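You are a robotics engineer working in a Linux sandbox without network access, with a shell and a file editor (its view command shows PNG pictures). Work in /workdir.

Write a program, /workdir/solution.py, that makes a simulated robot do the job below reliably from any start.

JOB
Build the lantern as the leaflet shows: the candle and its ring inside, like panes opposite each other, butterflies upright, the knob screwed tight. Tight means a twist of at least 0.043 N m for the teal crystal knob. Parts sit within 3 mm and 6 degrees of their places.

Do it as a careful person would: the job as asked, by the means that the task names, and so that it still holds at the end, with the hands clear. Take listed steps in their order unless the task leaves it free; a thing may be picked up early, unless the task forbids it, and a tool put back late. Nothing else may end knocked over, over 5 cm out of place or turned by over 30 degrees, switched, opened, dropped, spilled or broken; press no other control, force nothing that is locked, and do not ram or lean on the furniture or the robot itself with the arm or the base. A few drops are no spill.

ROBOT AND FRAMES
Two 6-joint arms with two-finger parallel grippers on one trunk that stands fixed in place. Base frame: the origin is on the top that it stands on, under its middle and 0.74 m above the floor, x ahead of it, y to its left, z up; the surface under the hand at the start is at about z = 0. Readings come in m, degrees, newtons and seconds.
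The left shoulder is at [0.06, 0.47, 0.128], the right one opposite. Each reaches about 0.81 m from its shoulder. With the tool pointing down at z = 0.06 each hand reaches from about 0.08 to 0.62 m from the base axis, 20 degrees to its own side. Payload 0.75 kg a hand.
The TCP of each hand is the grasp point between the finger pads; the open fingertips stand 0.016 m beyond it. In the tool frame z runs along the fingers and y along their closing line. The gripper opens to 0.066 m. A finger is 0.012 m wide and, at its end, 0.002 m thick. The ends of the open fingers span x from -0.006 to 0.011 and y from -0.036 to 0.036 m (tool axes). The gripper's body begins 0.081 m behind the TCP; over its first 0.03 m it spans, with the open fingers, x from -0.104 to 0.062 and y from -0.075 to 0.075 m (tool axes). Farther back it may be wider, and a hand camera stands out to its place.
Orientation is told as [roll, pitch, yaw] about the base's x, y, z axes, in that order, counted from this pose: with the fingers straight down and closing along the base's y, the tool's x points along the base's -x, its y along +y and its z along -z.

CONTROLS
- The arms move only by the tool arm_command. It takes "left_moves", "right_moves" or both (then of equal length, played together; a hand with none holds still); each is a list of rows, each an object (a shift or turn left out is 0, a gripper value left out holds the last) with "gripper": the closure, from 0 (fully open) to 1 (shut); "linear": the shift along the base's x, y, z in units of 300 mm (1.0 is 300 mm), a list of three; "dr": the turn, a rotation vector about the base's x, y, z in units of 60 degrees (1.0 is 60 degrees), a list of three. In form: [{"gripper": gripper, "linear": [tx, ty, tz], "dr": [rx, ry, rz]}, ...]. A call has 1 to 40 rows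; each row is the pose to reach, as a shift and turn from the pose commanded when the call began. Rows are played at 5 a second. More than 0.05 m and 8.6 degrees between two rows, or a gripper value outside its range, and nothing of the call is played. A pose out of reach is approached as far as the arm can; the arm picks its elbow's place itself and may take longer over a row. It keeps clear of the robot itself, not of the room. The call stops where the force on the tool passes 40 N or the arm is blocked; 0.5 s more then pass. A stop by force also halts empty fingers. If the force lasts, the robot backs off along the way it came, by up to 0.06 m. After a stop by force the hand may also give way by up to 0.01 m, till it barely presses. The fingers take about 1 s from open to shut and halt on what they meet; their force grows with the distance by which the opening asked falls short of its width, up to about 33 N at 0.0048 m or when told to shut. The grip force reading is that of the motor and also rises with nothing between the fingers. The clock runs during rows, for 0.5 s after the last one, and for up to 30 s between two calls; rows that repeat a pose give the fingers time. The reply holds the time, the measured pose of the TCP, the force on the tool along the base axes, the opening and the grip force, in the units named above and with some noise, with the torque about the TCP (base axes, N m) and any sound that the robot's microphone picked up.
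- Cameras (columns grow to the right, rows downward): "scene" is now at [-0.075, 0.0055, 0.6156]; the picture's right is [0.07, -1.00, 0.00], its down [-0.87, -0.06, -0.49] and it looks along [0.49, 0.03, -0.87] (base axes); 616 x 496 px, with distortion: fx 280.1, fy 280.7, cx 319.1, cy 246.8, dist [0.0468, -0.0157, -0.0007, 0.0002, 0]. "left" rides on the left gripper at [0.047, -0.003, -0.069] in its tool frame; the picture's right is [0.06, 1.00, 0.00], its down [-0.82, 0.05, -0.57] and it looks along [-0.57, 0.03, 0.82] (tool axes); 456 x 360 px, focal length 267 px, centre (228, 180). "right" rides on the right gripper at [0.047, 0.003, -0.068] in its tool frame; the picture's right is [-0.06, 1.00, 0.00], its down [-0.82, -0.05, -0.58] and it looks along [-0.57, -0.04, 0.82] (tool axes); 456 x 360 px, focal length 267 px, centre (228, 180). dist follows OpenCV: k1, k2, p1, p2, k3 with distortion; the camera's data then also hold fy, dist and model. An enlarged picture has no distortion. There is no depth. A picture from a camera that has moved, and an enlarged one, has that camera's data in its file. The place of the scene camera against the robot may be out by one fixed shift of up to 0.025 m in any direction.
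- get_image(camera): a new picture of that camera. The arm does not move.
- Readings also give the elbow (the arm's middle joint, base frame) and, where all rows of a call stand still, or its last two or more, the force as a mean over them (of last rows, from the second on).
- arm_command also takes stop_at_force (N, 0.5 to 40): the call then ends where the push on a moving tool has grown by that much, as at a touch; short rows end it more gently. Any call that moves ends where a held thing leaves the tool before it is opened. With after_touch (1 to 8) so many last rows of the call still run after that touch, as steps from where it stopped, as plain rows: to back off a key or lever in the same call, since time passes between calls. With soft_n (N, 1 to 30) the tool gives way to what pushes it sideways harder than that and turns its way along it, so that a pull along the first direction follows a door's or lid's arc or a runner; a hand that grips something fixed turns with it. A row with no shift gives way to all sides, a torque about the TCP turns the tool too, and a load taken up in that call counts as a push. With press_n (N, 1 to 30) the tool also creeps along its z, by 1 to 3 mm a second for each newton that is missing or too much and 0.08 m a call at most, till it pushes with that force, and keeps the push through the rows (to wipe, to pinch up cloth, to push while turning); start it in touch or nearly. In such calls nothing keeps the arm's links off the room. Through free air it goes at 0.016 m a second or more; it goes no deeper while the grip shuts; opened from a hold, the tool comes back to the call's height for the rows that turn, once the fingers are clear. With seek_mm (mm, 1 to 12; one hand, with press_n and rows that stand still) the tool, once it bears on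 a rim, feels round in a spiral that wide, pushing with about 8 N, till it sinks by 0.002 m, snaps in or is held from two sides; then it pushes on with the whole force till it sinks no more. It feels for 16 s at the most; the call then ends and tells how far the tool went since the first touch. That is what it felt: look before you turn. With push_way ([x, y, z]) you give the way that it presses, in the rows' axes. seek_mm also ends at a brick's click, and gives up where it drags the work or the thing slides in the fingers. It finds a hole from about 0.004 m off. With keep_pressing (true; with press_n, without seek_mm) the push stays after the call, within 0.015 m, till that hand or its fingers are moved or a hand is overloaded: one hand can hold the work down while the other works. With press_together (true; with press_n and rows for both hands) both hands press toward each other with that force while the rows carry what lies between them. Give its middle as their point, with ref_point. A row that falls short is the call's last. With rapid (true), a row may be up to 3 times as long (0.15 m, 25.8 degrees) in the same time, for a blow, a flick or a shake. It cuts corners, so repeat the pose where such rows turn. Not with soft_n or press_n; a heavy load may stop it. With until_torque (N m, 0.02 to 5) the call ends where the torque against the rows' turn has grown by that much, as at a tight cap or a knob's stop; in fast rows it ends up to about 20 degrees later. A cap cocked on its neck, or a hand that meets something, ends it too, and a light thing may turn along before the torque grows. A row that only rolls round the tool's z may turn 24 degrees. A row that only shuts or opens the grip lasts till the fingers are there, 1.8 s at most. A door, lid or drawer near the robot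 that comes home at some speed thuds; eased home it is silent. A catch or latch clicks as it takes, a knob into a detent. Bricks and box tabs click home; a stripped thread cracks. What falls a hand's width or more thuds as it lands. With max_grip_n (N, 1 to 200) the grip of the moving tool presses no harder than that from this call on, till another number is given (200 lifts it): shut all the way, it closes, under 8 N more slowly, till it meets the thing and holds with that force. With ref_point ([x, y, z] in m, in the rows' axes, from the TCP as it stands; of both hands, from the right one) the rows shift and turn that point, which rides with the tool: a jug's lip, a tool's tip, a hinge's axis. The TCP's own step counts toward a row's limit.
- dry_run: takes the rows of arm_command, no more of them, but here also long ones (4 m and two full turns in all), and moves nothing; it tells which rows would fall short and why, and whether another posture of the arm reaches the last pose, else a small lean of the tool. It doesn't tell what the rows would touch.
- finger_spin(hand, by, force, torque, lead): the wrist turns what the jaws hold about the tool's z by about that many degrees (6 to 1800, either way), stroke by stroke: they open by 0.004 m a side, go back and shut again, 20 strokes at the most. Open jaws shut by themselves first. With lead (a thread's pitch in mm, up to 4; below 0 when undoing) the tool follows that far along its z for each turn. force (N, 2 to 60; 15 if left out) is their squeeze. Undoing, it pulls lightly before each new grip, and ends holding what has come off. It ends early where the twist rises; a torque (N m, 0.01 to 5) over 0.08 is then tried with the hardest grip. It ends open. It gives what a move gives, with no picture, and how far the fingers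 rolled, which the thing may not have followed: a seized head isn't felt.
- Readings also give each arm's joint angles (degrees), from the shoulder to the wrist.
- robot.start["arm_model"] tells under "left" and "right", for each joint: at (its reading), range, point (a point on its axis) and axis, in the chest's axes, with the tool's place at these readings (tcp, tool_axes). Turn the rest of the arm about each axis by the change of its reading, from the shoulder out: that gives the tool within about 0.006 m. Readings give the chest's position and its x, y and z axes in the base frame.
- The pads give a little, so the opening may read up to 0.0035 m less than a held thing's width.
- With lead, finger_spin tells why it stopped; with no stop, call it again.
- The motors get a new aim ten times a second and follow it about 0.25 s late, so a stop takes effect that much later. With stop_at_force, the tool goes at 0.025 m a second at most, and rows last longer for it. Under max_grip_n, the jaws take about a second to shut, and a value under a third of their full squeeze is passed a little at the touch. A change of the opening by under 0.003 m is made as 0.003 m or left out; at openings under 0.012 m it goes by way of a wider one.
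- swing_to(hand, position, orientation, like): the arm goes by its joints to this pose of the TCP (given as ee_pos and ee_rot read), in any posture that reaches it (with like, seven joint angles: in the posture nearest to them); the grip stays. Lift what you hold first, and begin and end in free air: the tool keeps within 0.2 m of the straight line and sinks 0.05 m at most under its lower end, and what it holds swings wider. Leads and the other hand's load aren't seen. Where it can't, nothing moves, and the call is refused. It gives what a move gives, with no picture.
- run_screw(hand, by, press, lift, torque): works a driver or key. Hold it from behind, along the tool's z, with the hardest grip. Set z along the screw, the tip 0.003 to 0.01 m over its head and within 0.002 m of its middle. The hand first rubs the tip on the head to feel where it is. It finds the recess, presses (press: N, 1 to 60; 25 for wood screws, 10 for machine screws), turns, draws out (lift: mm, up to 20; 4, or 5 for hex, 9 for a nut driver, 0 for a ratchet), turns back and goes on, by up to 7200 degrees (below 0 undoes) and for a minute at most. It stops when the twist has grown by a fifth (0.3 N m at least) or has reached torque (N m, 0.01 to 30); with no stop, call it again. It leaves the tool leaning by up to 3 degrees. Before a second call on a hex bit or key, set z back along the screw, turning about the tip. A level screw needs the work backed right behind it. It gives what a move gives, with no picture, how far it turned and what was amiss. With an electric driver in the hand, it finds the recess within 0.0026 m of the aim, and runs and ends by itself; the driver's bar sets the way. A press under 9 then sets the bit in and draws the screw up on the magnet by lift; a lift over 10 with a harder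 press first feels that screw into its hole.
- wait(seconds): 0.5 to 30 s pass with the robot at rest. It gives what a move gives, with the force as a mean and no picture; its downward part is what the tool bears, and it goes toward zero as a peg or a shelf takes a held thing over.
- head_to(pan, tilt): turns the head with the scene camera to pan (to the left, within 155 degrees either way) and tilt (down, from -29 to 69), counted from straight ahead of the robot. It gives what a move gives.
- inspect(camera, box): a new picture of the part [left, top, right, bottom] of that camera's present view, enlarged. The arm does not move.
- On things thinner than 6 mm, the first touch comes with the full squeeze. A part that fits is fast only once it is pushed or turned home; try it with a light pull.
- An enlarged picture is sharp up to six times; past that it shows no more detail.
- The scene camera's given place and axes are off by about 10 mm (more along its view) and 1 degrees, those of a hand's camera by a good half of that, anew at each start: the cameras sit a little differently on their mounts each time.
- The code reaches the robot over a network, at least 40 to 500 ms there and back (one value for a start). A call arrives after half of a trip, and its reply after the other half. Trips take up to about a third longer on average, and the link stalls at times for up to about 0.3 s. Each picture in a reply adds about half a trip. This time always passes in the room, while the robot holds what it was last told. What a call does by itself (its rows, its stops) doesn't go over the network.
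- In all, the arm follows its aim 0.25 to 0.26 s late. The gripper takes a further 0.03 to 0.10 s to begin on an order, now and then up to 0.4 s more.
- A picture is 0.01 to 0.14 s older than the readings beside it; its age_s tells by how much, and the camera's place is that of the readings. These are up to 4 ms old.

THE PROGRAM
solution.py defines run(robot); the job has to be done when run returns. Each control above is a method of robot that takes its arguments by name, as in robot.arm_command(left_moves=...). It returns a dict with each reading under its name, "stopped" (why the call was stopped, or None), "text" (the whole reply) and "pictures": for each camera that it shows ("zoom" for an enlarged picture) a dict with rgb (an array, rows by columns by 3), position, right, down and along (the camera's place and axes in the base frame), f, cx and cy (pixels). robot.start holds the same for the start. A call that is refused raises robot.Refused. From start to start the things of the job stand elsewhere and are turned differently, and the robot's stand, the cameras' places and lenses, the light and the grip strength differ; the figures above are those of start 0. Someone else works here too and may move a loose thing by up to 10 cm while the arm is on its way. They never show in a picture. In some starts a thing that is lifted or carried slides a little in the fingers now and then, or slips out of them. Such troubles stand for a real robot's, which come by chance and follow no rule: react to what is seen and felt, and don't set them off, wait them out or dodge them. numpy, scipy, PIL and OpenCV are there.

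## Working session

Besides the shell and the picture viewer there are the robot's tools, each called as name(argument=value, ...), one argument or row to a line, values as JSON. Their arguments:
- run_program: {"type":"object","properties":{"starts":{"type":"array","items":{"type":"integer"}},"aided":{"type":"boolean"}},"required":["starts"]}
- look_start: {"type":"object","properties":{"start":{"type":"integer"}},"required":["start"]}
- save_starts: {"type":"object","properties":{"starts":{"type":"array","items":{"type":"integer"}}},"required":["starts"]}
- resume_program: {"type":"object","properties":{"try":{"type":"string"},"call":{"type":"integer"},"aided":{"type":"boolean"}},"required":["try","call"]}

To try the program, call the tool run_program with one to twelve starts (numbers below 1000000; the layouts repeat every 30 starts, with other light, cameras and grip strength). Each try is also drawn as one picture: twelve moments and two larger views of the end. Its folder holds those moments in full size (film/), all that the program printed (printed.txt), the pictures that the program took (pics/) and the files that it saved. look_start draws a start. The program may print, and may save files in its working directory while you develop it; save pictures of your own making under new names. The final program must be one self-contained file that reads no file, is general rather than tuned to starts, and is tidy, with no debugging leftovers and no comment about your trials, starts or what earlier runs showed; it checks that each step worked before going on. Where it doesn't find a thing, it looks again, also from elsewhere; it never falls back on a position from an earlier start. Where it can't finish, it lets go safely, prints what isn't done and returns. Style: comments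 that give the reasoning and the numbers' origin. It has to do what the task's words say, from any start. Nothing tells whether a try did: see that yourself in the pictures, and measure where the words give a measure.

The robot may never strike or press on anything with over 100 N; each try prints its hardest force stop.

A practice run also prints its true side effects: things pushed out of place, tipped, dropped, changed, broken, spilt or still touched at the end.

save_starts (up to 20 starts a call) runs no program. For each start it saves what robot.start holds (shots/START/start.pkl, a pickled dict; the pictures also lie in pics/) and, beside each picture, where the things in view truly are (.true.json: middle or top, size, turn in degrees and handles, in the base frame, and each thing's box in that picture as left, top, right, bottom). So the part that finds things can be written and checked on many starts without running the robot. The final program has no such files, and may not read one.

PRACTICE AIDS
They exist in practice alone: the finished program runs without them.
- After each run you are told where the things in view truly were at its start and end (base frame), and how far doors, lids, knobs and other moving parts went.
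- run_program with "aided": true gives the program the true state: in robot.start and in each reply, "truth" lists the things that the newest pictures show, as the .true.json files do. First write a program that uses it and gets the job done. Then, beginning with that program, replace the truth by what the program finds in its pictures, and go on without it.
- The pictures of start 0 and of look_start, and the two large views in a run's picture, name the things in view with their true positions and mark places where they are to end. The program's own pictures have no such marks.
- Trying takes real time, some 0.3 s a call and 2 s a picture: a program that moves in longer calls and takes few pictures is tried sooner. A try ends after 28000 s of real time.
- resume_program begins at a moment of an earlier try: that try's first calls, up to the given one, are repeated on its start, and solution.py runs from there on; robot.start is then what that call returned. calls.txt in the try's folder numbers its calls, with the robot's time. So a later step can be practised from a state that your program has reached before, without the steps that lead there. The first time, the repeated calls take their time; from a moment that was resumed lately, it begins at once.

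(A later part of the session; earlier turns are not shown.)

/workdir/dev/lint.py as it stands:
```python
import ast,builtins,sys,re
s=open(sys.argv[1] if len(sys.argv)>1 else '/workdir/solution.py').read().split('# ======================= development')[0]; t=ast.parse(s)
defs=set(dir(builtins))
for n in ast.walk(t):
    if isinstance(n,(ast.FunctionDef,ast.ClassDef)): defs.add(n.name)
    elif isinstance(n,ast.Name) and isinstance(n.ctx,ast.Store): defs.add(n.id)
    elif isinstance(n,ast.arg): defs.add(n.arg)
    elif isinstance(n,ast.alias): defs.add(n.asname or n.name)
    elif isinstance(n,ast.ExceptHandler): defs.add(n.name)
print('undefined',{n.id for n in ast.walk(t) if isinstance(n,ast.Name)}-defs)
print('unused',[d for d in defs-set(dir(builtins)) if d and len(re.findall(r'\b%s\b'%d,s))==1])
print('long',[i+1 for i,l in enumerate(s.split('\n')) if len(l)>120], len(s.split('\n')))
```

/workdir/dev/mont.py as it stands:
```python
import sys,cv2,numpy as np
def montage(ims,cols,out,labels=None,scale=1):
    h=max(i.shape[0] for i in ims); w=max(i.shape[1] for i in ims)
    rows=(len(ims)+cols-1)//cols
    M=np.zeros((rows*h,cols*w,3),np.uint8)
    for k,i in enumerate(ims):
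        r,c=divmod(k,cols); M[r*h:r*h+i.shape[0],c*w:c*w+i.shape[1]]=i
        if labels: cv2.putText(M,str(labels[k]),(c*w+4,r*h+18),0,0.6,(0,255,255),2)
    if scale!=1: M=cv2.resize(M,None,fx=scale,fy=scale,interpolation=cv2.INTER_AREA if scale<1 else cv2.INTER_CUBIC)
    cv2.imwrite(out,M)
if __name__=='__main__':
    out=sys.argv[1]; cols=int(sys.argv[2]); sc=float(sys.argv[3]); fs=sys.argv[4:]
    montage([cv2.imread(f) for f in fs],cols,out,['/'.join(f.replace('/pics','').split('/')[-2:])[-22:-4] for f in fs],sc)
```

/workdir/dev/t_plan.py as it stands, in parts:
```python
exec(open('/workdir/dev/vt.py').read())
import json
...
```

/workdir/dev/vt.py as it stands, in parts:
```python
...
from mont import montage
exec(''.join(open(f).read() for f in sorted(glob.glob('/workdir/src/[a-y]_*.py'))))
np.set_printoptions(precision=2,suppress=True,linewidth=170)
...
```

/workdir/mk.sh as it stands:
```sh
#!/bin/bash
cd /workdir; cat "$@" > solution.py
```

```bash
cd /workdir && cat src/g_plan.py src/e_bench.py
```

```text
# ------------------------------------------------------------------------------------- planning

# How each part is handled, in mm. The fingers take it at `height` above its foot, where it is `width`
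# across, with that point `depth` beyond the TCP, but with no fingertip below `floor`. It first meets
# the lantern at `entry` above its seat.
Handling = collections.namedtuple('Handling', 'height width depth floor entry')
HANDLING = {shape: Handling(*np.multiply(sizes, MM)) for shape, sizes in {
    BASE: (23, 48, 13, 20, 0), CANDLE: (34, 38, 6, 10, 6), RING: (6, 48, 12, 1.5, 46), POST: (92, 16, 6, 20, 13),
    PANE: (84, 3, 6, 20, 107), BUTTERFLY: (84, 3, 6, 20, 107), ROOF: (33, 32, 10, 27, 9.5),
    KNOB: (23.5, 27, 9, 5, 4)}.items()}
STAND_OFF = 35 * MM  # drawn back by this much, the fingertips are clear of any of the parts
LIFT = 55 * MM  # frees a part from the deepest rack (18 mm), even if it slides 3 cm in the fingers
HOVER = 30 * MM  # the least height above the entry; clears the posts' pegs, and the flame, which is 21 mm high
# Angles in degrees between the fingers and a part's axis; the large ones are for parts that lie.
TILTS = [0] + [side * tilt for side in (1, -1) for tilt in (10, 17, 24, 35, 45, 55, 66, 78, 90, 105)]

# Both arms reach this place well. The right one is a little nearer, as it must stand upright over the
# knob. Turned by 15 degrees, the lantern shows that arm, which has the panes on its side, a corner.
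WORKPLACE = shift(0.265, -0.04, BOARD_TOP) @ turn(Z, 15 * DEG)

# source and target are the twins of the part's poses to be used.
Plan = collections.namedtuple('Plan', 'cost arm thing grasp source target')


class Grasp:
    """The tool's pose in a part's axes, and the width that comes between the fingers.

    The open fingers leave `play` on each side, and close along a line at most `slant` off level.
    """

    def __init__(self, pose, width, makeshift=False):
        self.pose, self.width = pose, width
        self.play, self.slant = (6 * MM, 25 * DEG) if makeshift else (11 * MM, 9 * DEG)


def grasp_on(shape, tilt):
    height, width, depth, floor, _ = HANDLING[shape]
    pose = shift(z=height) @ pointing(0, tilt) @ shift(z=-depth)
    return Grasp(raised(pose, max(floor - apply(pose, square(12, 16))[:, Z].min(), 0)), width)


def grasps_across(shape, heights, reach):
    """Makeshifts along a part that lies. The corners of the fingertips go `reach` mm past its axis."""
    for height, tilt, yaw in itertools.product(heights, np.arange(45, 136, 15) * DEG, (0, np.pi)):
        depth = 16 - (reach - 6 * abs(np.cos(tilt))) / np.sin(tilt)
        yield Grasp(shift(z=height * MM) @ pointing(yaw, tilt) @ shift(z=-depth * MM), HANDLING[shape].width, True)


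GRASPS = {shape: [grasp_on(shape, tilt * DEG) for tilt in TILTS] for shape in HANDLING}
# For a part in a tight spot: a shallower grip, or another place on it.
MAKESHIFTS = {shape: [Grasp(grasp.pose @ shift(z=-3 * MM), grasp.width, True) for grasp in GRASPS[shape]]
              for shape in HANDLING}
MAKESHIFTS[CANDLE] += grasps_across(CANDLE, (10, 22, 43), 9)
MAKESHIFTS[POST] += grasps_across(POST, (22, 45, 68, 90, 110), 5.5)
# The knob is short enough to be taken by its ends. As it lies, its axis slopes by 0 or 11 degrees.
MAKESHIFTS[KNOB] += [Grasp(shift(*KNOB.middle()) @ pointing(yaw * DEG, 85 * DEG) @ turn(Z, side * DEG)
                           @ shift(z=-10 * MM), KNOB.height, True) for yaw in (0, 15, 30) for side in (90, -90)]


def opening_for(width, play):
    return min(width + 2 * play, FULLY_OPEN)


def strain(joints):
    """Grows as the arm stretches, leans back, straightens its wrist or winds it up."""
    _, shoulder, _, roll, pitch, spin = joints / DEG
    excess = (shoulder - 20) / 30, (-15 - shoulder) / 30, (40 - pitch) / 25, abs(roll) / 150, (abs(spin) - 90) / 120
    return np.sum(np.maximum(excess, 0) ** 2)


class Planner(Finder):
    """Chooses the arm and the grasp with which a part gets from one pose to another."""

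    def __init__(self, robot):
        super().__init__(robot)
        self.tried = collections.Counter()

    def easiest_twin(self, arm, thing, pose, grasp, play, rise):
        """The cost of working on a part at a pose with that grasp, and the twin for which it is least."""
        options = []
        for twin in thing.shape.twins(pose):
            tool = twin @ grasp.pose
            slant = np.arcsin(min(abs(tool[Z, Y]), 1))
            if slant < grasp.slant and angle_between(tool[:3, Z], -UP) < 70 * DEG:
                postures = [arm.joints_for(each) for each in (tool, tool @ shift(z=-STAND_OFF), raised(tool, rise))]
                if all(map(arm.allows, postures)):
                    options.append((max(map(strain, postures)) + 0.5 * (1 + tool[Z, Z]) + slant, postures, twin))
        best, opening = (np.inf, None), opening_for(grasp.width, play)
        obstacles = self.obstacles(but=[thing]) if options else []
        for cost, postures, twin in sorted(options, key=lambda option: option[0]):
            if cost < best[0] and gap(arm.solids(postures[0], opening), obstacles, 1 * MM) > -0.5 * MM:
                # Room to spare is judged 6 mm higher, so that the top underneath does not count.
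                postures[0] = arm.joints_for(raised(twin @ grasp.pose, 6 * MM))
                room = min(gap(arm.solids(joints, opening), obstacles, 8 * MM) for joints in postures)
                cost += 2 * (1 - room / (8 * MM)) ** 2
                if room > 1 * MM and cost < best[0]:
                    best = cost, twin
        return best

    def plans(self, thing, source, target, grasps=GRASPS):
        """All ways to bring a part from one pose to another, the easiest first; makeshifts if need be."""
        plans = []
        for arm, grasp in itertools.product(self.arms, grasps[thing.shape]):
            pick, here = self.easiest_twin(arm, thing, source, grasp, grasp.play, LIFT)
            if here is not None:
                put, there = self.easiest_twin(arm, thing, target, grasp, 7 * MM, HANDLING[thing.shape].entry + HOVER)
                if there is not None:
                    # A way that has failed gives place to the next best.
                    cost = pick + put + (grasps is MAKESHIFTS) + 0.5 * self.tried[arm, thing, grasp]
                    plans.append(Plan(cost, arm, thing, grasp, here, there))
        if plans or grasps is MAKESHIFTS:
            return sorted(plans, key=lambda plan: plan.cost)
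        return self.plans(thing, source, target, MAKESHIFTS)

    def free_places(self, thing, near, attitude, room):
        """Poses on the bare board with room around them, the nearest to a point first."""
        top, others = BOARD.at(self.board.pose)[0], self.solids(but=[self.board, thing])
        if thing is not self.base:
            others += BASE.at(WORKPLACE)
        for offset in sorted(grid(0.2, 10 * MM), key=np.linalg.norm):
            pose = shift(near[X] + offset[X], near[Y] + offset[Y], BOARD_TOP) @ attitude
            solids = thing.shape.at(pose)
            footprint = np.vstack([solid.points for solid in solids]) * (1, 1, 0) + UP * BOARD_TOP / 2
            if (all(top.distance(footprint + side).max() < 0 for side in grid(15 * MM, 15 * MM))
                    and gap(solids, others, room) >= room):
                yield pose

    def relay(self, thing, target):
        """For a part that lies in the way or the wrong way round: a plan that lays it better, or None."""
        options = []
        for attitude, yaw in itertools.product(ATTITUDES[thing.shape], range(0, 360, 12)):
            near = self.chance.normal((thing.middle + BENCH_MIDDLE) / 2, 80 * MM)
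            for place in itertools.islice(self.free_places(thing, near, turn(Z, yaw * DEG) @ attitude, 28 * MM), 1):
                for plan in self.plans(thing, thing.pose, place)[:1]:
                    options += [(plan, -plan.cost - onward.cost) for onward in self.plans(thing, place, target)]
        return best_of(options)[0]


# ------------------------------------------------------------------------------------ the bench

TABLE = block(1000, 1400, -50, 0, x=250, spacing=1.0)
MAST = hull(circle(100, 0, 8), circle(100, 90, 8), oblong(200, 100, 700, x=-70), spacing=20 * MM)
# The arms' own feet, with the 20 mm round them that the robot will not let a hand enter (by dry_run).
FEET = [hull(circle(255, 0, 16), circle(190, 160, 16), spacing=20 * MM).at(shift(0.06, y)) for y in (0.47, -0.47)]
# Until things are found, all below the posts' tips (147 mm) and an uncalibrated arm's error is taken as full.
UNKNOWN = block(1000, 1400, -50, 175, x=250, spacing=1.0)
# The leaflet leans back by 30 degrees, from just behind the board's far edge. In the board's axes.
LEAFLET = hull(oblong(200, 600, 0, x=262, y=20), oblong(50, 600, 275, x=337, y=20), spacing=20 * MM)
NEAREST_BOARD = shift(0.21)  # a board can lie no nearer than against the mast
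TRAVEL_GAP = 15 * MM  # covers how far an arm strays from its path on the move
ABOVE_FINGERS = 14 * DEG  # things are looked at this far above the picture's middle, clear of the fingers


class Thing:
    """Something on the bench. `on` is the board, rack or base that carries it."""

    def __init__(self, shape):
        self.shape, self.pose, self.on = shape, None, None
        self.lost = True  # not found yet, or no longer at its pose
        self.slot = None  # the rack that it was last taken from, and its pose there

    @property
    def name(self):
        return self.shape.name

    @property
    def middle(self):
        return self.shape.middle(self.pose)


def around(shape, pose, margin):
    """Points that enclose a thing with a margin."""
    points = np.vstack([solid.points[::3] for solid in shape.at(pose)])
    return np.vstack([points + margin * way for way in np.r_[np.eye(3), -np.eye(3)]])


def shortest_way(places, free):
    """The indices of a way from the first place to the second, or None. A leg is tested only when its turn comes."""
    lengths = np.linalg.norm(places[:, None] - places, axis=2)
    queue, reached = [(0, 0, [0])], set()
    while queue:
        _, length, way = heapq.heappop(queue)
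        if way[-1] not in reached and (len(way) == 1 or free(*way[-2:])):
            if way[-1] == 1:
                return way
            reached.add(way[-1])
            for k, onward in enumerate(length + lengths[way[-1]]):
                heapq.heappush(queue, (onward + lengths[k, 1], onward, way + [k]))
    return None


class Bench:
    """Keeps track of where things are, and moves the arms about without touching them."""

    def __init__(self, robot):
        readings = dict(robot.start)
        self.arms = [Arm(robot, side, readings) for side in ('left', 'right')]
        self.arms[1].other, self.arms[0].other = self.arms
        self.board, self.base = Thing(BOARD), Thing(BASE)
        self.things = [self.board, self.base]
        self.surveyed = False
        self.chance = np.random.default_rng(0)

    def riders(self, thing):
        return [rider for rider in self.things if rider.on is thing]

    def place(self, thing, pose):
        """Notes a new pose, for the thing and all that is fitted to it."""
        for rider in self.riders(thing):
            self.place(rider, pose @ inverse(thing.pose) @ rider.pose)
        thing.pose, thing.lost = pose, False

    def look_of(self, thing):
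        """The shape of a thing together with what is fitted to it."""
        parts = [(part.shape, inverse(thing.pose) @ part.pose) for part in self.riders(thing)]
        return assembly(thing.shape, parts) if parts else thing.shape

    def solids(self, but=()):
        """The solids of the things at rest."""
        but = [*but, *(arm.load for arm in self.arms)]
        known = [thing for thing in self.things if not thing.lost and thing not in but]
        return [MAST, *FEET] + [solid for thing in known for solid in thing.shape.at(thing.pose)]

    def leaflet(self):
        return LEAFLET.at(NEAREST_BOARD if self.board.pose is None else self.board.pose)

    def obstacles(self, but=()):
        return self.solids(but) + [self.leaflet(), TABLE if self.surveyed else UNKNOWN]

    # ---- travel

    def route(self, arm, goal, obstacles, opening):
        """Postures that lead to the goal joints with room to spare, or None.

        The way may go over stations: first the natural ones, up and back from both its ends, then
        more and more random ones.
        """
        def room(joints):
            return gap(arm.solids(joints, opening, loaded=True), obstacles, TRAVEL_GAP)

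        def roomy(joints):
            # Only near its two ends may the way be as tight as it is there.
            needed = min(TRAVEL_GAP, *(tight + 50 * MM * np.abs(joints - end)[:3].max() for end, tight in ends))
            return arm.allows(joints, grace) and room(joints) >= needed

        def leg(first, last):
            # At the arm's full reach, 4 degrees of waist or shoulder are one row's 48 mm.
            count = int(max(np.abs(stations[last] - stations[first]) / DEG / (4, 4, 6, 8, 8, 8))) + 1
            return np.linspace(stations[first], stations[last], count + 1)[1:]

        stations = [arm.joints, goal]
        # The arm may be outside its limits, as it can be at the start; then it must only get no farther out.
        grace = next(excess for excess in itertools.count(0, DEG) if arm.allows(stations[0], excess)) + 4 * DEG
        ends = [(joints, room(joints) - 2 * MM) for joints in stations]
        free = functools.cache(lambda first, last: all(map(roomy, leg(first, last))))
        options = [arm.joints_for(arm.rest)]
        for joints in stations:
            options += [arm.joints_for(raised(arm.tool_at(joints), rise * MM) @ shift(z=-back * MM))
                        for rise, back in ((30, 0), (70, 0), (130, 0), (0, 50), (50, 50), (110, 70))]
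            options += [joints + np.array([0, -back, fold, 0, 0, 0]) * DEG for back, fold in ((15, 0), (30, 15))]
        for count in (0, 15, 40, 100):
            centres = [*self.chance.choice(stations, 2 * count), *stations[:2] * count]
            options += [self.chance.normal(centre, self.chance.uniform(3, 20) * DEG) for centre in centres]
            stations, options = stations + [joints for joints in options if arm.allows(joints) and roomy(joints)], []
            way = shortest_way(np.array(stations) * (2, 2, 1.5, 1, 1, 0.5), free)
            if way:
                return [joints for pair in zip(way, way[1:]) for joints in leg(*pair)]
        return None

    def travel(self, arm, tool, opening=None):
        """Takes the hand to a pose through free air, first sending the other arm off if need be."""
        other, goal, widest = arm.other, arm.joints_for(tool), max(opening or 0, arm.reading('opening'))
        taken = gap(arm.solids(goal, widest, loaded=True), other.solids(loaded=True)) < 8 * MM
        postures = None if taken else self.route(arm, goal, self.obstacles() + other.solids(loaded=True), widest)
        if postures:
            arm.follow(postures, opening=opening)
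        elif tool is not arm.rest and not self.resting(other) and not other.load:
            self.send_to_rest(other)
            self.travel(arm, tool, opening)
        else:
            raise NoWay(f'there is no free way for the {arm.side} arm')

    @staticmethod
    def resting(arm):
        return apart(arm.tool, arm.rest)[0] < 40 * MM

    def send_to_rest(self, arm):
        if not self.resting(arm):
            self.travel(arm, arm.rest)

    def make_room(self, arm, needed):
        """Sends the other arm to rest if it is close to the solids that this one will need."""
        if gap(needed, arm.other.solids(loaded=True)) < 25 * MM:
            with contextlib.suppress(NoWay):
                self.send_to_rest(arm.other)

    # ---- looking

    def viewpoints(self, arm, target, distances, tilts):
        """Tool poses within reach from which the camera sees a point, with the lines of sight."""
        for yaw, tilt, distance in itertools.product(range(-160, 161, 20), tilts, distances):
            attitude = pointing(arm.bearing(target) + yaw * DEG, tilt * DEG)
            camera = arm.camera_on(attitude)
            sight = camera[:3, :3] @ (0, -np.sin(ABOVE_FINGERS), np.cos(ABOVE_FINGERS))
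            tool = shift(*(target - distance * sight - camera[:3, 3])) @ attitude
            if arm.reaches(tool):
                yield tool, sight, distance

    def go_and_look(self, arms, target, distances, dislike, keep_off=()):
        """Takes one of the arms to the free viewpoint least disliked, counting the way there too."""
        options = []
        for arm in arms:
            joints = arm.joints
            for tool, sight, distance in self.viewpoints(arm, target, distances, range(-35, 56, 15)):
                way = np.abs(arm.joints_for(tool) - joints).max()
                options.append((dislike(sight, distance) + 0.15 * way, arm, tool))
        obstacles = self.obstacles() + list(keep_off)
        for _, arm, tool in sorted(options, key=lambda option: option[0]):
            if gap(arm.solids(arm.joints_for(tool), FULLY_OPEN), obstacles) > 20 * MM:
                with contextlib.suppress(NoWay):
                    self.travel(arm, tool, FULLY_OPEN)
                    return arm
        raise NoWay('there is no free place to look from')

    def view(self, arm, points=None):
        return View(arm.photograph(points), arm, [solid for each in self.arms for solid in each.solids()])

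    def look_down(self, target, distance, points=None, unlike=()):
        """A view from above with an empty hand; from another side than the views `unlike`."""
        def dislike(sight, away):
            hidden = any(solid.entry(target - away * sight, sight[None])[0] < away - 30 * MM for solid in solids)
            return (np.arccos(-sight[Z]) + 4 * abs(away - distance) + hidden
                    + 3 * sum(max(35 * DEG - angle_between(sight, target - view.eye), 0) for view in unlike))

        solids = self.solids()
        arm = self.go_and_look([arm for arm in self.arms if not arm.load], target,
                               distance * np.array([0.85, 1, 1.25, 1.6]), dislike)
        sight_line = hull(target + grid(40 * MM, 40 * MM), [arm.camera_on(arm.tool)[:3, 3]], spacing=20 * MM)
        self.make_room(arm, [sight_line])
        return self.view(arm, points)

    def look_across(self, arm, key_points, points, keep_off, unlike=()):
        """A view, from the side and past the other hand, of the key points of its work."""
        def dislike(sight, away):
            eye = target - away * sight
            hidden = np.min([solid.entry(eye, key_points - eye) for solid in solids], axis=0) < 0.97
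            edge_on = 0 if unlike else (1 - spreads[0] / spreads[1]) * abs(unit(sight[:2]) @ axes[:, 1])
            alike = sum(max(60 * DEG - angle_between(sight * (1, 1, 0), (target - view.eye) * (1, 1, 0)), 0)
                        for view in unlike)
            # A little chance keeps a second try from repeating the first one's mistake.
            return (2 * hidden.mean() + abs(np.arcsin(-sight[Z]) - 25 * DEG) + 3 * away + edge_on ** 2 + 2 * alike
                    + self.chance.uniform(0, 0.15))

        target, solids = key_points.mean(0), self.solids() + arm.other.solids()
        spreads, axes = np.linalg.eigh(np.cov(key_points[:, :2].T))
        self.go_and_look([arm], target, (0.22, 0.27, 0.33), dislike, keep_off)
        return self.view(arm, points)
```

```bash
cd /workdir && sed "s#/workdir/src/#/workdir/bak/c9b/#" dev/vt.py > /tmp/vt_old.py && sed "s#/workdir/dev/vt.py#/tmp/vt_old.py#" dev/t_plan.py > /tmp/t_plan_old.py && (python /tmp/t_plan_old.py $(seq 0 14) > /tmp/o1.txt 2>&1 &) ; timeout 560 python /tmp/t_plan_old.py $(seq 15 29) > /tmp/o2.txt 2>&1; diff <(cat /tmp/o1.txt /tmp/o2.txt | sed 's/ [0-9]*s$//') <(cat /tmp/p1.txt /tmp/p2.txt| sed 's/ [0-9]*s$//')
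```

```text
6c6
< 5 ba:r17/0.1 [265. -40.] [20 57] ca:l24/0.2 ri:r10/0.0 ro:l17/0.1 kn:r1005/1.6
---
> 5 ba:r17/0.1 [265. -40.] [20 57] ca:l24/0.2 ri:r10/0.0 ro:l17/0.1 RELAY0 kn:r-105/0.7 kn:r45/0.5
8c8
< 7 ba:r17/0.2 [265. -40.] [19 81] ca:l24/0.2 ri:r10/0.0 ro:l17/0.1 kn:r55/0.5
---
> 7 ba:r17/0.2 [265. -40.] [19 81] ca:l24/0.2 ri:r10/0.0 ro:l17/0.1 kn:r45/0.7
19c19
< 18 ba:r10/0.0 [265. -40.] [30 16] ca:l-24/0.4 ri:r10/0.0 ro:l17/0.1 kn:r45/0.5
---
> 18 ba:r10/0.0 [265. -40.] [30 16] ca:l-24/0.4 ri:r10/0.0 ro:l17/0.1 RELAY0 kn:r-105/1.6 kn:r45/0.5
23,24c23,24
< 22 ASIDE[ 209. -163.] ri:r17/0.2 ba:r17/0.1 [265. -40.] [28 14] ca:l24/0.2 ri:r10/0.0 ro:l17/0.1 kn:r66/1.0
< 23 ba:r17/0.1 [265. -40.] [26 19] ca:l24/0.2 ri:r10/0.0 ro:l17/0.1 RELAY0 kn:r90/0.0 kn:r66/0.6
---
> 22 ASIDE[ 209. -163.] ri:r17/0.2 ba:r17/0.1 [265. -40.] [28 14] ca:l24/0.2 ri:r10/0.0 ro:l24/0.1 kn:r66/1.0
> 23 ba:r17/0.1 [265. -40.] [26 19] ca:l24/0.2 ri:r10/0.0 ro:l17/0.2 RELAY0 kn:r90/0.0 kn:r66/0.6
```

```bash
cd /workdir && cat src/h_hands.py src/i_job.py
```

```text
# ------------------------------------------------------------------------------------- handling

# Spreads for fit(), in tool axes: between the pads a part can slide and pivot, but do little else.
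IN_FINGERS = np.r_[3 * MM, 1 * MM, 3 * MM, 0.6 * DEG, 5 * DEG, 1.2 * DEG]
# What is left of a camera's error after the calibration.
CAMERA_DOUBT = np.r_[[1.5 * MM] * 3, [0.25 * DEG] * 3]
FINE = 4 * MM  # the step with which an arm strays least, by a third of a millimetre


class Handler(Planner):
    """Picks parts up and puts them in."""

    @staticmethod
    def holds(arm):
        """Shut on nothing, the fingers read under half a millimetre; on a pane, nearly two."""
        return arm.reading('opening') > 0.8 * MM

    # ---- picking up

    def eye_up(self, arm, thing):
        """Brings the pose of a thing just ahead of the hand up to date, by the hand's own camera."""
        shape, middle = self.look_of(thing), shift(*thing.middle)
        view = self.view(arm, around(shape, thing.pose, 15 * MM))
        self.screen(thing, view)
        poses = [middle @ turn(Z, yaw * DEG) @ inverse(middle) @ thing.pose for yaw in range(-20, 21, 2)]
        shifts = grid(12 * MM, 1.5 * MM)
        moved = best_of(self.refine(shape, guess, view)
                        for guess in peaks(scan(shape, poses, shifts, view, 1 * MM), poses, shifts, 2))
        unmoved = self.refine(shape, thing.pose, view)
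        pose, share = moved if moved[1] > unmoved[1] + CLEARLY else unmoved
        if share < 0.8 * SEEN:
            thing.lost, thing.on = True, None
            raise Trouble(f'the {thing.name} is not where it should be')
        self.place(thing, pose)

    def reach_for(self, arm, thing, grasp):
        """Brings the open fingers round a thing, after a last look from the stand-off."""
        def stand_off():
            return arm.eased(thing.pose @ grasp.pose @ shift(z=-STAND_OFF))

        arm.span = grasp.width
        self.make_room(arm, arm.solids(arm.joints_for(thing.pose @ grasp.pose)))
        self.travel(arm, stand_off(), opening_for(arm.span, grasp.play))
        for _ in range(3):
            # Posts hide each other and a pane shows only its edge, so their whole rack is gone by.
            self.eye_up(arm, thing.on if thing.on in self.racks else thing)
            if apart(arm.tool, stand_off())[0] < 5 * MM:
                break
            arm.line(stand_off(), 10 * MM)
        self.close_in(arm, thing, grasp)

    def close_in(self, arm, thing, grasp):
        goal = thing.pose @ grasp.pose
        if not arm.line_up(goal, -goal[:3, Z], 1 * MM):
            self.let_go(arm)
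            raise Trouble(f'the fingers did not get round the {thing.name}')
        arm.nudge(-goal[:3, Z] * (inverse(goal) @ arm.tool)[Z, 3])

    def close_on(self, arm, thing, force=200):
        """The pads give by up to 3.5 mm, so the opening may read that much less than the width."""
        if not (-5 * MM < arm.grip(0, force) - arm.span < 4 * MM and self.holds(arm)):
            self.let_go(arm)
            raise Trouble(f'the fingers missed the {thing.name}')

    @staticmethod
    def let_go(arm):
        tool, arm.load = arm.tool, None
        arm.grip(max(opening_for(arm.span, 7 * MM), arm.reading('opening')))
        arm.line(arm.eased(tool @ shift(z=-STAND_OFF)), 10 * MM)

    def pick(self, plan, lift=LIFT):
        arm, thing = plan.arm, plan.thing
        self.tried[arm, thing, plan.grasp] += 1
        thing.pose = plan.source
        self.reach_for(arm, thing, plan.grasp)
        self.close_on(arm, thing)
        thing.slot = (thing.on, thing.pose) if thing.on in self.racks else None
        arm.load, arm.in_hand, thing.on = thing, inverse(arm.tool) @ thing.pose, None
        arm.line(raised(arm.tool, lift), 8 * MM)

    # ---- watching

    def register(self, view, carrier):
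        """Corrects a view's camera so that the lantern or a rack is where it is noted; only their relation matters."""
        loads = [solid for arm in self.arms if arm.load for solid in arm.load.shape.at(arm.held)]
        view.hide(self.solids(but=[carrier, *self.riders(carrier)]) + loads)
        seen, share = fit(self.look_of(carrier), carrier.pose, [view], shift(*carrier.middle), CAMERA_DOUBT, 2.5 * MM)
        if share < 0.7 * SEEN or apart(seen, carrier.pose)[0] > 5 * MM:
            carrier.lost = True
            raise Trouble(f'the {carrier.name} and its parts are not as they were')
        view.camera, view.agreement = carrier.pose @ inverse(seen) @ view.camera, share
        view.hide(self.solids())
        return view

    def watch(self, arm, seat, unlike=None):
        """The other hand's view of the load and its seat; from a new side if views are given to differ from."""
        shape, watcher = arm.load.shape, arm.other
        mouth = raised(seat, HANDLING[shape].entry)
        points = np.vstack([around(shape, arm.held, 10 * MM), *(apply(mouth, square(70, z)) for z in (0, -25))])
        if unlike is None:
            return self.register(self.view(watcher, points), self.base)
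        foot = shape.solids[0].points
        foot = foot[foot[:, Z] < 1 * MM][::3]
        key_points = np.vstack([apply(raised(mouth, height), foot) for height in (2 * MM, HOVER, HOVER + 20 * MM)])
        way_down = [solid for height in np.arange(0, HANDLING[shape].entry + HOVER, 50 * MM)
                    for solid in arm.solids(arm.joints_for(raised(seat, height) @ inverse(arm.in_hand)))]
        view = self.look_across(watcher, key_points, points, way_down + arm.solids(loaded=True), unlike)
        return self.register(view, self.base)

    @staticmethod
    def gauge(arm, in_hand, views, slide):
        """Measures the load's pose; from in_hand it may have pivoted between the pads, or slid that far."""
        shape, tool = arm.load.shape, arm.tool
        pads, held = tool @ shift(z=HANDLING[shape].depth), tool @ in_hand
        poses = [pads @ turn(Y, pivot * DEG) @ inverse(pads) @ held for pivot in np.arange(-30, 31, 1.5)]
        shifts = grid(slide, 1.5 * MM, tool[:3, X], tool[:3, Z])
        scores = sum(scan(shape, poses, shifts, view, 1 * MM) for view in views)
        unmoved = fit(shape, held, views, pads, IN_FINGERS)
        # The coarse search hardly notices a slide along long edges, so every slide straight down is fitted too.
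        slid = [raised(unmoved[0], -drop) for drop in np.arange(3 * MM, slide, 3 * MM)]
        moved = best_of(fit(shape, pose, views, pads, IN_FINGERS) for pose in peaks(scores, poses, shifts, 4) + slid)
        pose, share = moved if moved[1] > unmoved[1] + CLEARLY / 2 else unmoved
        if share < 0.6 * SEEN:
            raise Trouble(f'the {shape.name} cannot be made out in the hand')
        return pose

    def seen_off(self, arm, seat):
        """How far the other hand's camera sees the load over its seat, beside it, and leaning."""
        offset = difference(seat, self.gauge(arm, arm.in_hand, [self.watch(arm, seat)], 3 * MM))
        return np.array([offset[Z], np.linalg.norm(offset[:2]), np.linalg.norm(offset[3:5])])

    def stands_at(self, part, carrier, seat, watcher):
        """Whether a view from the side shows a part at that place in the lantern or a rack; up to three are tried."""
        shape, last_pose, views, found = part.shape, part.pose, [], False
        key_points = apply(seat, shape.points[::len(shape.points) // 40])
        # The posts alone meet half of a pane's outline, so more is asked of a part not felt going in.
        needed = SEEN * (1.2 if part.lost else 0.8)
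        part.pose, part.on, part.lost = seat, carrier, False
        try:
            for arm in (watcher, watcher.other, watcher):
                views.append(self.look_across(arm, key_points, around(shape, seat, 35 * MM), (), views))
                self.screen(part, self.register(views[-1], carrier))
                pose, share = fit(shape, seat, views[-1:], shift(*part.middle), ANYHOW * (0.3, 0.3, 1, 0.3, 0.3, 2))
                # Sideways the fit is loose, since 3 mm of each end of a pane are hidden in a groove.
                found = share > needed and (abs(shape.middle(pose) - part.middle) / MM < (4.5, 4.5, 2.5)).all()
                if found:
                    break
                self.send_to_rest(arm)
        finally:
            if not found:
                part.pose, part.on, part.lost = last_pose, None, True
        return found

    # ---- putting in

    @staticmethod
    def height_over(arm, seat):
        return arm.held[Z, 3] - seat[Z, 3]

    def lower(self, arm, seat, height, step=FINE):
        """Lowers the load in steps to a height over its seat, or until it stays behind; returns how high it is.

        The arm is a spring of about 0.6 N a millimetre, so a few millimetres of lag are a light push.
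        """
        aim = self.height_over(arm, seat)
        while aim > height and self.height_over(arm, seat) < aim + 3 * MM + step / 3:
            drop, aim = min(step, aim - height), max(aim - step, height)
            if step > FINE:
                arm.line(raised(seat, aim) @ inverse(arm.in_hand), 5 * MM, free=False)
            else:
                arm.nudge(-drop * UP)
        return self.height_over(arm, seat)

    def enter(self, arm, seat, attempt):
        """Lowers the hovering load into its seat, and tells whether it is home."""
        entry = HANDLING[arm.load.shape].entry
        deep, inside = entry > 20 * MM, max(entry - 14 * MM, -1 * MM)
        # Should the same aim fail twice, the fault is in the aim; so then it is varied.
        aim = shift(*self.chance.normal(0, 0.8 * MM * (attempt > 1), 2)) @ seat
        arm.line(raised(aim, entry + 20 * MM) @ inverse(arm.in_hand), 10 * MM)
        if (not arm.line_up(raised(aim, entry) @ inverse(arm.in_hand), UP, 0.5 * MM, arm.in_hand)
                or self.lower(arm, aim, inside) > inside + 6 * MM):
            return False
        if deep:
            # A pane that catches on a post does not hold the hand back, but pivots by 20 degrees.
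            if (self.seen_off(arm, seat) > (entry - 5 * MM, 12 * MM, 8 * DEG)).any():
                return False
            if self.lower(arm, aim, 5 * MM, 15 * MM) < 10 * MM:
                self.lower(arm, aim, -1 * MM)
            # One that has missed a groove goes down nearly as far, but spreads the posts by 4 degrees.
            if self.watch(arm, seat).agreement < 0.9 * SEEN:
                return False
        if 1.5 * MM < self.height_over(arm, seat) < 10 * MM:
            arm.press(4)
        # If a part always stops as high, that is its seat and the height was gauged wrongly.
        if deep:
            return self.height_over(arm, seat) < (3 + 1.5 * attempt) * MM
        return (self.height_over(arm, seat) < (3 + 0.5 * attempt) * MM
                and (self.seen_off(arm, seat) < (min(entry / 2, 3 * MM) + attempt * MM, 4 * MM, 6 * DEG)).all())

    def insert(self, arm, seat):
        """Fits the load to the lantern. Whatever else happens, it is not left half in."""
        part, as_taken, hover = arm.load, arm.in_hand, HANDLING[arm.load.shape].entry + HOVER
        # It comes in higher than need be, since it may have slid down on the way.
        self.travel(arm, arm.eased(raised(seat, hover + 15 * MM) @ inverse(arm.in_hand)))
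        for attempt in range(6):
            views, home = [], False
            for _ in range(2):
                views.append(self.watch(arm, seat, views))
            arm.in_hand = inverse(arm.tool) @ self.gauge(arm, as_taken, views, 39 * MM)
            self.travel(arm.other, arm.other.tool_at(views[0].joints))  # back to the better of the two views
            try:
                home = self.enter(arm, seat, attempt)
            finally:
                if not home:
                    arm.line(raised(arm.tool, hover - self.height_over(arm, seat)), 8 * MM)
            if home:
                part.pose, part.on = seat, self.base
                self.let_go(arm)
                if not self.stands_at(part, self.base, seat, arm.other):
                    raise Trouble(f'the {part.name} has not stayed in its seat')
                return
        raise Trouble(f'the {part.name} does not go in')

    def set_down(self, arm, pose):
        """Lowers the load, which is over that pose, until it rests."""
        thing = arm.load
        self.lower(arm, pose, -3 * MM, 6 * MM)
        self.place(thing, pose)
        self.let_go(arm)
        self.eye_up(arm, thing)

    def carry_to(self, arm, pose):
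        self.travel(arm, raised(pose, LIFT) @ inverse(arm.in_hand))
        arm.line_up(raised(pose, HOVER) @ inverse(arm.in_hand), UP, 1 * MM, arm.in_hand)
        self.set_down(arm, pose)


# -------------------------------------------------------------------------------------- the job

# Where the parts go, in the base's axes and the leaflet's order. The knob first rests on its thread.
SEATS = [(CANDLE, shift(z=20 * MM)), (RING, shift(z=26 * MM)),
         *((POST, shift(x * MM, y * MM, 7 * MM)) for y in (-44, 44) for x in (44, -44)),
         *((shape, turn(Z, side * DEG) @ shift(0, 44 * MM, 20 * MM))
           for shape, side in ((BUTTERFLY, 0), (BUTTERFLY, 180), (PANE, 270), (PANE, 90))),
         (ROOF, shift(z=126.5 * MM)), (KNOB, shift(z=172.5 * MM))]
THREAD, PITCH = 6 * MM, 1 * MM  # the knob sinks by so much in all, and in each turn


class Builder(Handler):
    """Puts the lantern together."""

    def __init__(self, robot):
        super().__init__(robot)
        self.goal = None  # the seat of the part in hand, turned to suit the hand, in the base's axes
        self.base_moves = 4  # how often moving the base may still be tried
        self.tight = False

    def open_seats(self):
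        fitted = self.riders(self.base)
        return [(shape, seat) for shape, seat in SEATS
                if not any(part.shape is shape and apart(self.base.pose @ seat, part.pose)[0] < 20 * MM
                           for part in fitted)]

    def lay_anew(self, part, target):
        """Lays a part down elsewhere, from where it can be brought to the target."""
        plan, self.goal = self.relay(part, target), None
        if plan is None:
            self.tried[part] += 1
            raise Trouble(f'no arm can bring the {part.name} to its place')
        self.pick(plan)
        self.carry_to(plan.arm, plan.target)

    def move_base(self):
        """Brings the base to the workplace. Its cup gives the fingers only 5 mm, so it skims over the board."""
        base, self.goal = self.base, None
        self.base_moves -= 1
        for part in (self.candle, self.ring, self.roof, self.knob):
            if not part.lost and gap(BASE.at(WORKPLACE), part.shape.at(part.pose)) < 0:
                self.lay_anew(part, WORKPLACE @ dict(SEATS)[part.shape])
        others = self.solids(but=[self.board, base])
        places = self.free_places(base, WORKPLACE[:3, 3], turn(Z, heading(WORKPLACE)), 22 * MM)
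        plans = (plan for place in itertools.islice(places, 0, 60, 6) for plan in self.plans(base, base.pose, place))
        if plan := next(plans, None):
            clear = all(gap(BASE.at(pose), others) > 3 * MM for pose in straight(plan.source, plan.target, 10 * MM))
            self.send_to_rest(plan.arm.other)
            self.pick(plan, 6 * MM if clear else LIFT)
            plan.arm.line(raised(plan.target, 6 * MM if clear else LIFT) @ inverse(plan.arm.in_hand), 8 * MM)
            self.set_down(plan.arm, plan.target)
            if apart(base.pose, plan.target)[0] > 15 * MM:
                raise Trouble('the base has stayed behind')
        self.base_moves = 0

    def recover(self, part, target):
        """Finds a lost part. What slips from the fingers over its slot or its seat may well drop into it."""
        for carrier, place in filter(None, (part.slot, (self.base, target))):
            if part.pose is not None and np.linalg.norm((part.pose - place)[:2, 3]) < 0.1:
                with contextlib.suppress(Trouble):
                    if self.stands_at(part, carrier, place, self.arms[1]):
                        return
                carrier.lost = False  # it may only have looked wrong for the want of that part
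        self.search(part)

    def fetch(self, shape, seat):
        """Takes up a part for a seat. Where one first has to be found or laid anew, only that is done."""
        target = self.base.pose @ seat
        parts = [part for part in self.things if part.shape is shape and part.on is not self.base]
        # A fallen post goes first, while the lantern leaves most room; failing that last, when the rack does.
        parts = [part for part in parts if part.on is None and not self.tried[part]] or parts
        if lost := [part for part in parts if part.lost]:
            self.recover(lost[0], target)
        elif plans := [plan for part in parts for plan in self.plans(part, part.pose, target)]:
            plan = min(plans, key=lambda plan: plan.cost)
            self.goal = inverse(self.base.pose) @ plan.target
            self.pick(plan)
        else:
            self.lay_anew(parts[0], target)

    def screw(self):
        """Turns the knob down in strokes of three quarters of a turn, each with a new grip on its flats."""
        knob, grasp = self.knob, grasp_on(KNOB, 0)
        arm = min(self.arms, key=lambda arm: apart(arm.shoulder, knob.pose)[0])
        self.send_to_rest(arm.other)
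        knob.pose = min(KNOB.twins(knob.pose), key=lambda twin: abs(arm.joints_for(twin @ grasp.pose)[5] + 135 * DEG))
        self.reach_for(arm, knob, grasp)
        stops = 0
        for _ in range(13):
            # Under a grip of 10 N the pads ride over the crystal's corners before the thread could strip.
            self.close_on(arm, knob, 10)
            turned, stopped = arm.twist(270 * DEG, PITCH)
            # The stop is the thread's end only if a new grip meets it again at once.
            stops = 0 if not stopped else stops + 1 if turned < 60 * DEG else 1
            if stops == 2:
                break
            back = 45 * DEG * round(turned / (45 * DEG))
            knob.pose = knob.pose @ turn(Z, back - turned) @ shift(z=-PITCH * turned / (2 * np.pi))
            arm.grip(opening_for(grasp.width, 9 * MM))
            arm.roll(-back)
            if apart(arm.tool, knob.pose @ grasp.pose)[0] > 3 * MM:  # the hand creeps upward as it rolls to and fro
                self.close_in(arm, knob, grasp)
        self.let_go(arm)
        on_thread = self.base.pose @ SEATS[-1][1]
        if self.stands_at(knob, self.base, raised(on_thread, -THREAD), arm):
            self.tight = stops == 2
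        if not self.tight:
            raise Trouble('the knob is not tight yet')

    def advance(self):
        """Takes the next step towards the finished lantern."""
        for carrier in (self.base, *self.racks):
            if carrier.lost:
                self.search(carrier)
        seats = self.open_seats()
        arm = next((arm for arm in self.arms if arm.load), None)
        if arm and self.goal is None:
            self.carry_to(arm, arm.load.pose)
        elif arm:
            try:
                self.insert(arm, self.base.pose @ self.goal)
            finally:
                # A part that has not gone in is put back and taken anew, unless a rack makes that harder still.
                self.goal = self.goal if self.base.lost or arm.load in self.posts + self.panes else None
        elif self.base_moves:
            self.move_base()
        elif seats:
            self.fetch(*seats[0])
        else:
            self.screw()

    def feel_loads(self):
        """Notes what has slipped from the fingers as lost, somewhere below the hand."""
        for arm in self.arms:
            if arm.load:
                with contextlib.suppress(Trouble):
                    arm.grip(0)
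                if not self.holds(arm):
                    arm.load.pose, arm.load.lost, arm.load = arm.held, True, None

    def persist(self, step, done=lambda: True):
        """Repeats a step until it is done; gives up after eight mishaps with no part gained in between."""
        mishaps = collections.Counter()
        while True:
            try:
                step()
                if done():
                    return
            except Trouble as trouble:
                print(f'Trying again, as {trouble}.')
                self.feel_loads()
                mishaps[len(self.riders(self.base))] += 1
                if max(mishaps.values()) >= 8:
                    raise

    def build(self):
        for arm in self.arms:
            arm.settle()
        for step in (self.calibrate, self.survey):
            self.persist(step)
        self.persist(self.advance, lambda: self.tight)

    def clear_off(self):
        """Puts back what is still in hand and takes both hands away."""
        for arm in sorted(self.arms, key=lambda arm: not arm.load) * 2:
            with contextlib.suppress(Trouble):
                if arm.load:
                    self.carry_to(arm, arm.load.pose)
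                self.send_to_rest(arm)


def run(robot):
    builder = Builder(robot)
    try:
        builder.build()
        print('The lantern is built and its knob is tight.')
    except (Trouble, robot.Refused) as trouble:
        missing = [shape.name for shape, _ in builder.open_seats()]
        print(f'Giving up, as {trouble}. Not fitted: {", ".join(missing) or "nothing"}. The knob is not tight.')
    finally:
        builder.clear_off()
```

```bash
cd /workdir && ./mk.sh src/[a-i]_*.py && python dev/lint.py; mkdir -p bak/c10 && cp src/[a-i]_*.py solution.py bak/c10/; wc -l solution.py; grep -n "truth\|open(\|pickle\|imwrite" solution.py
```

```text
undefined set()
unused []
long [] 1831
1830 solution.py
```

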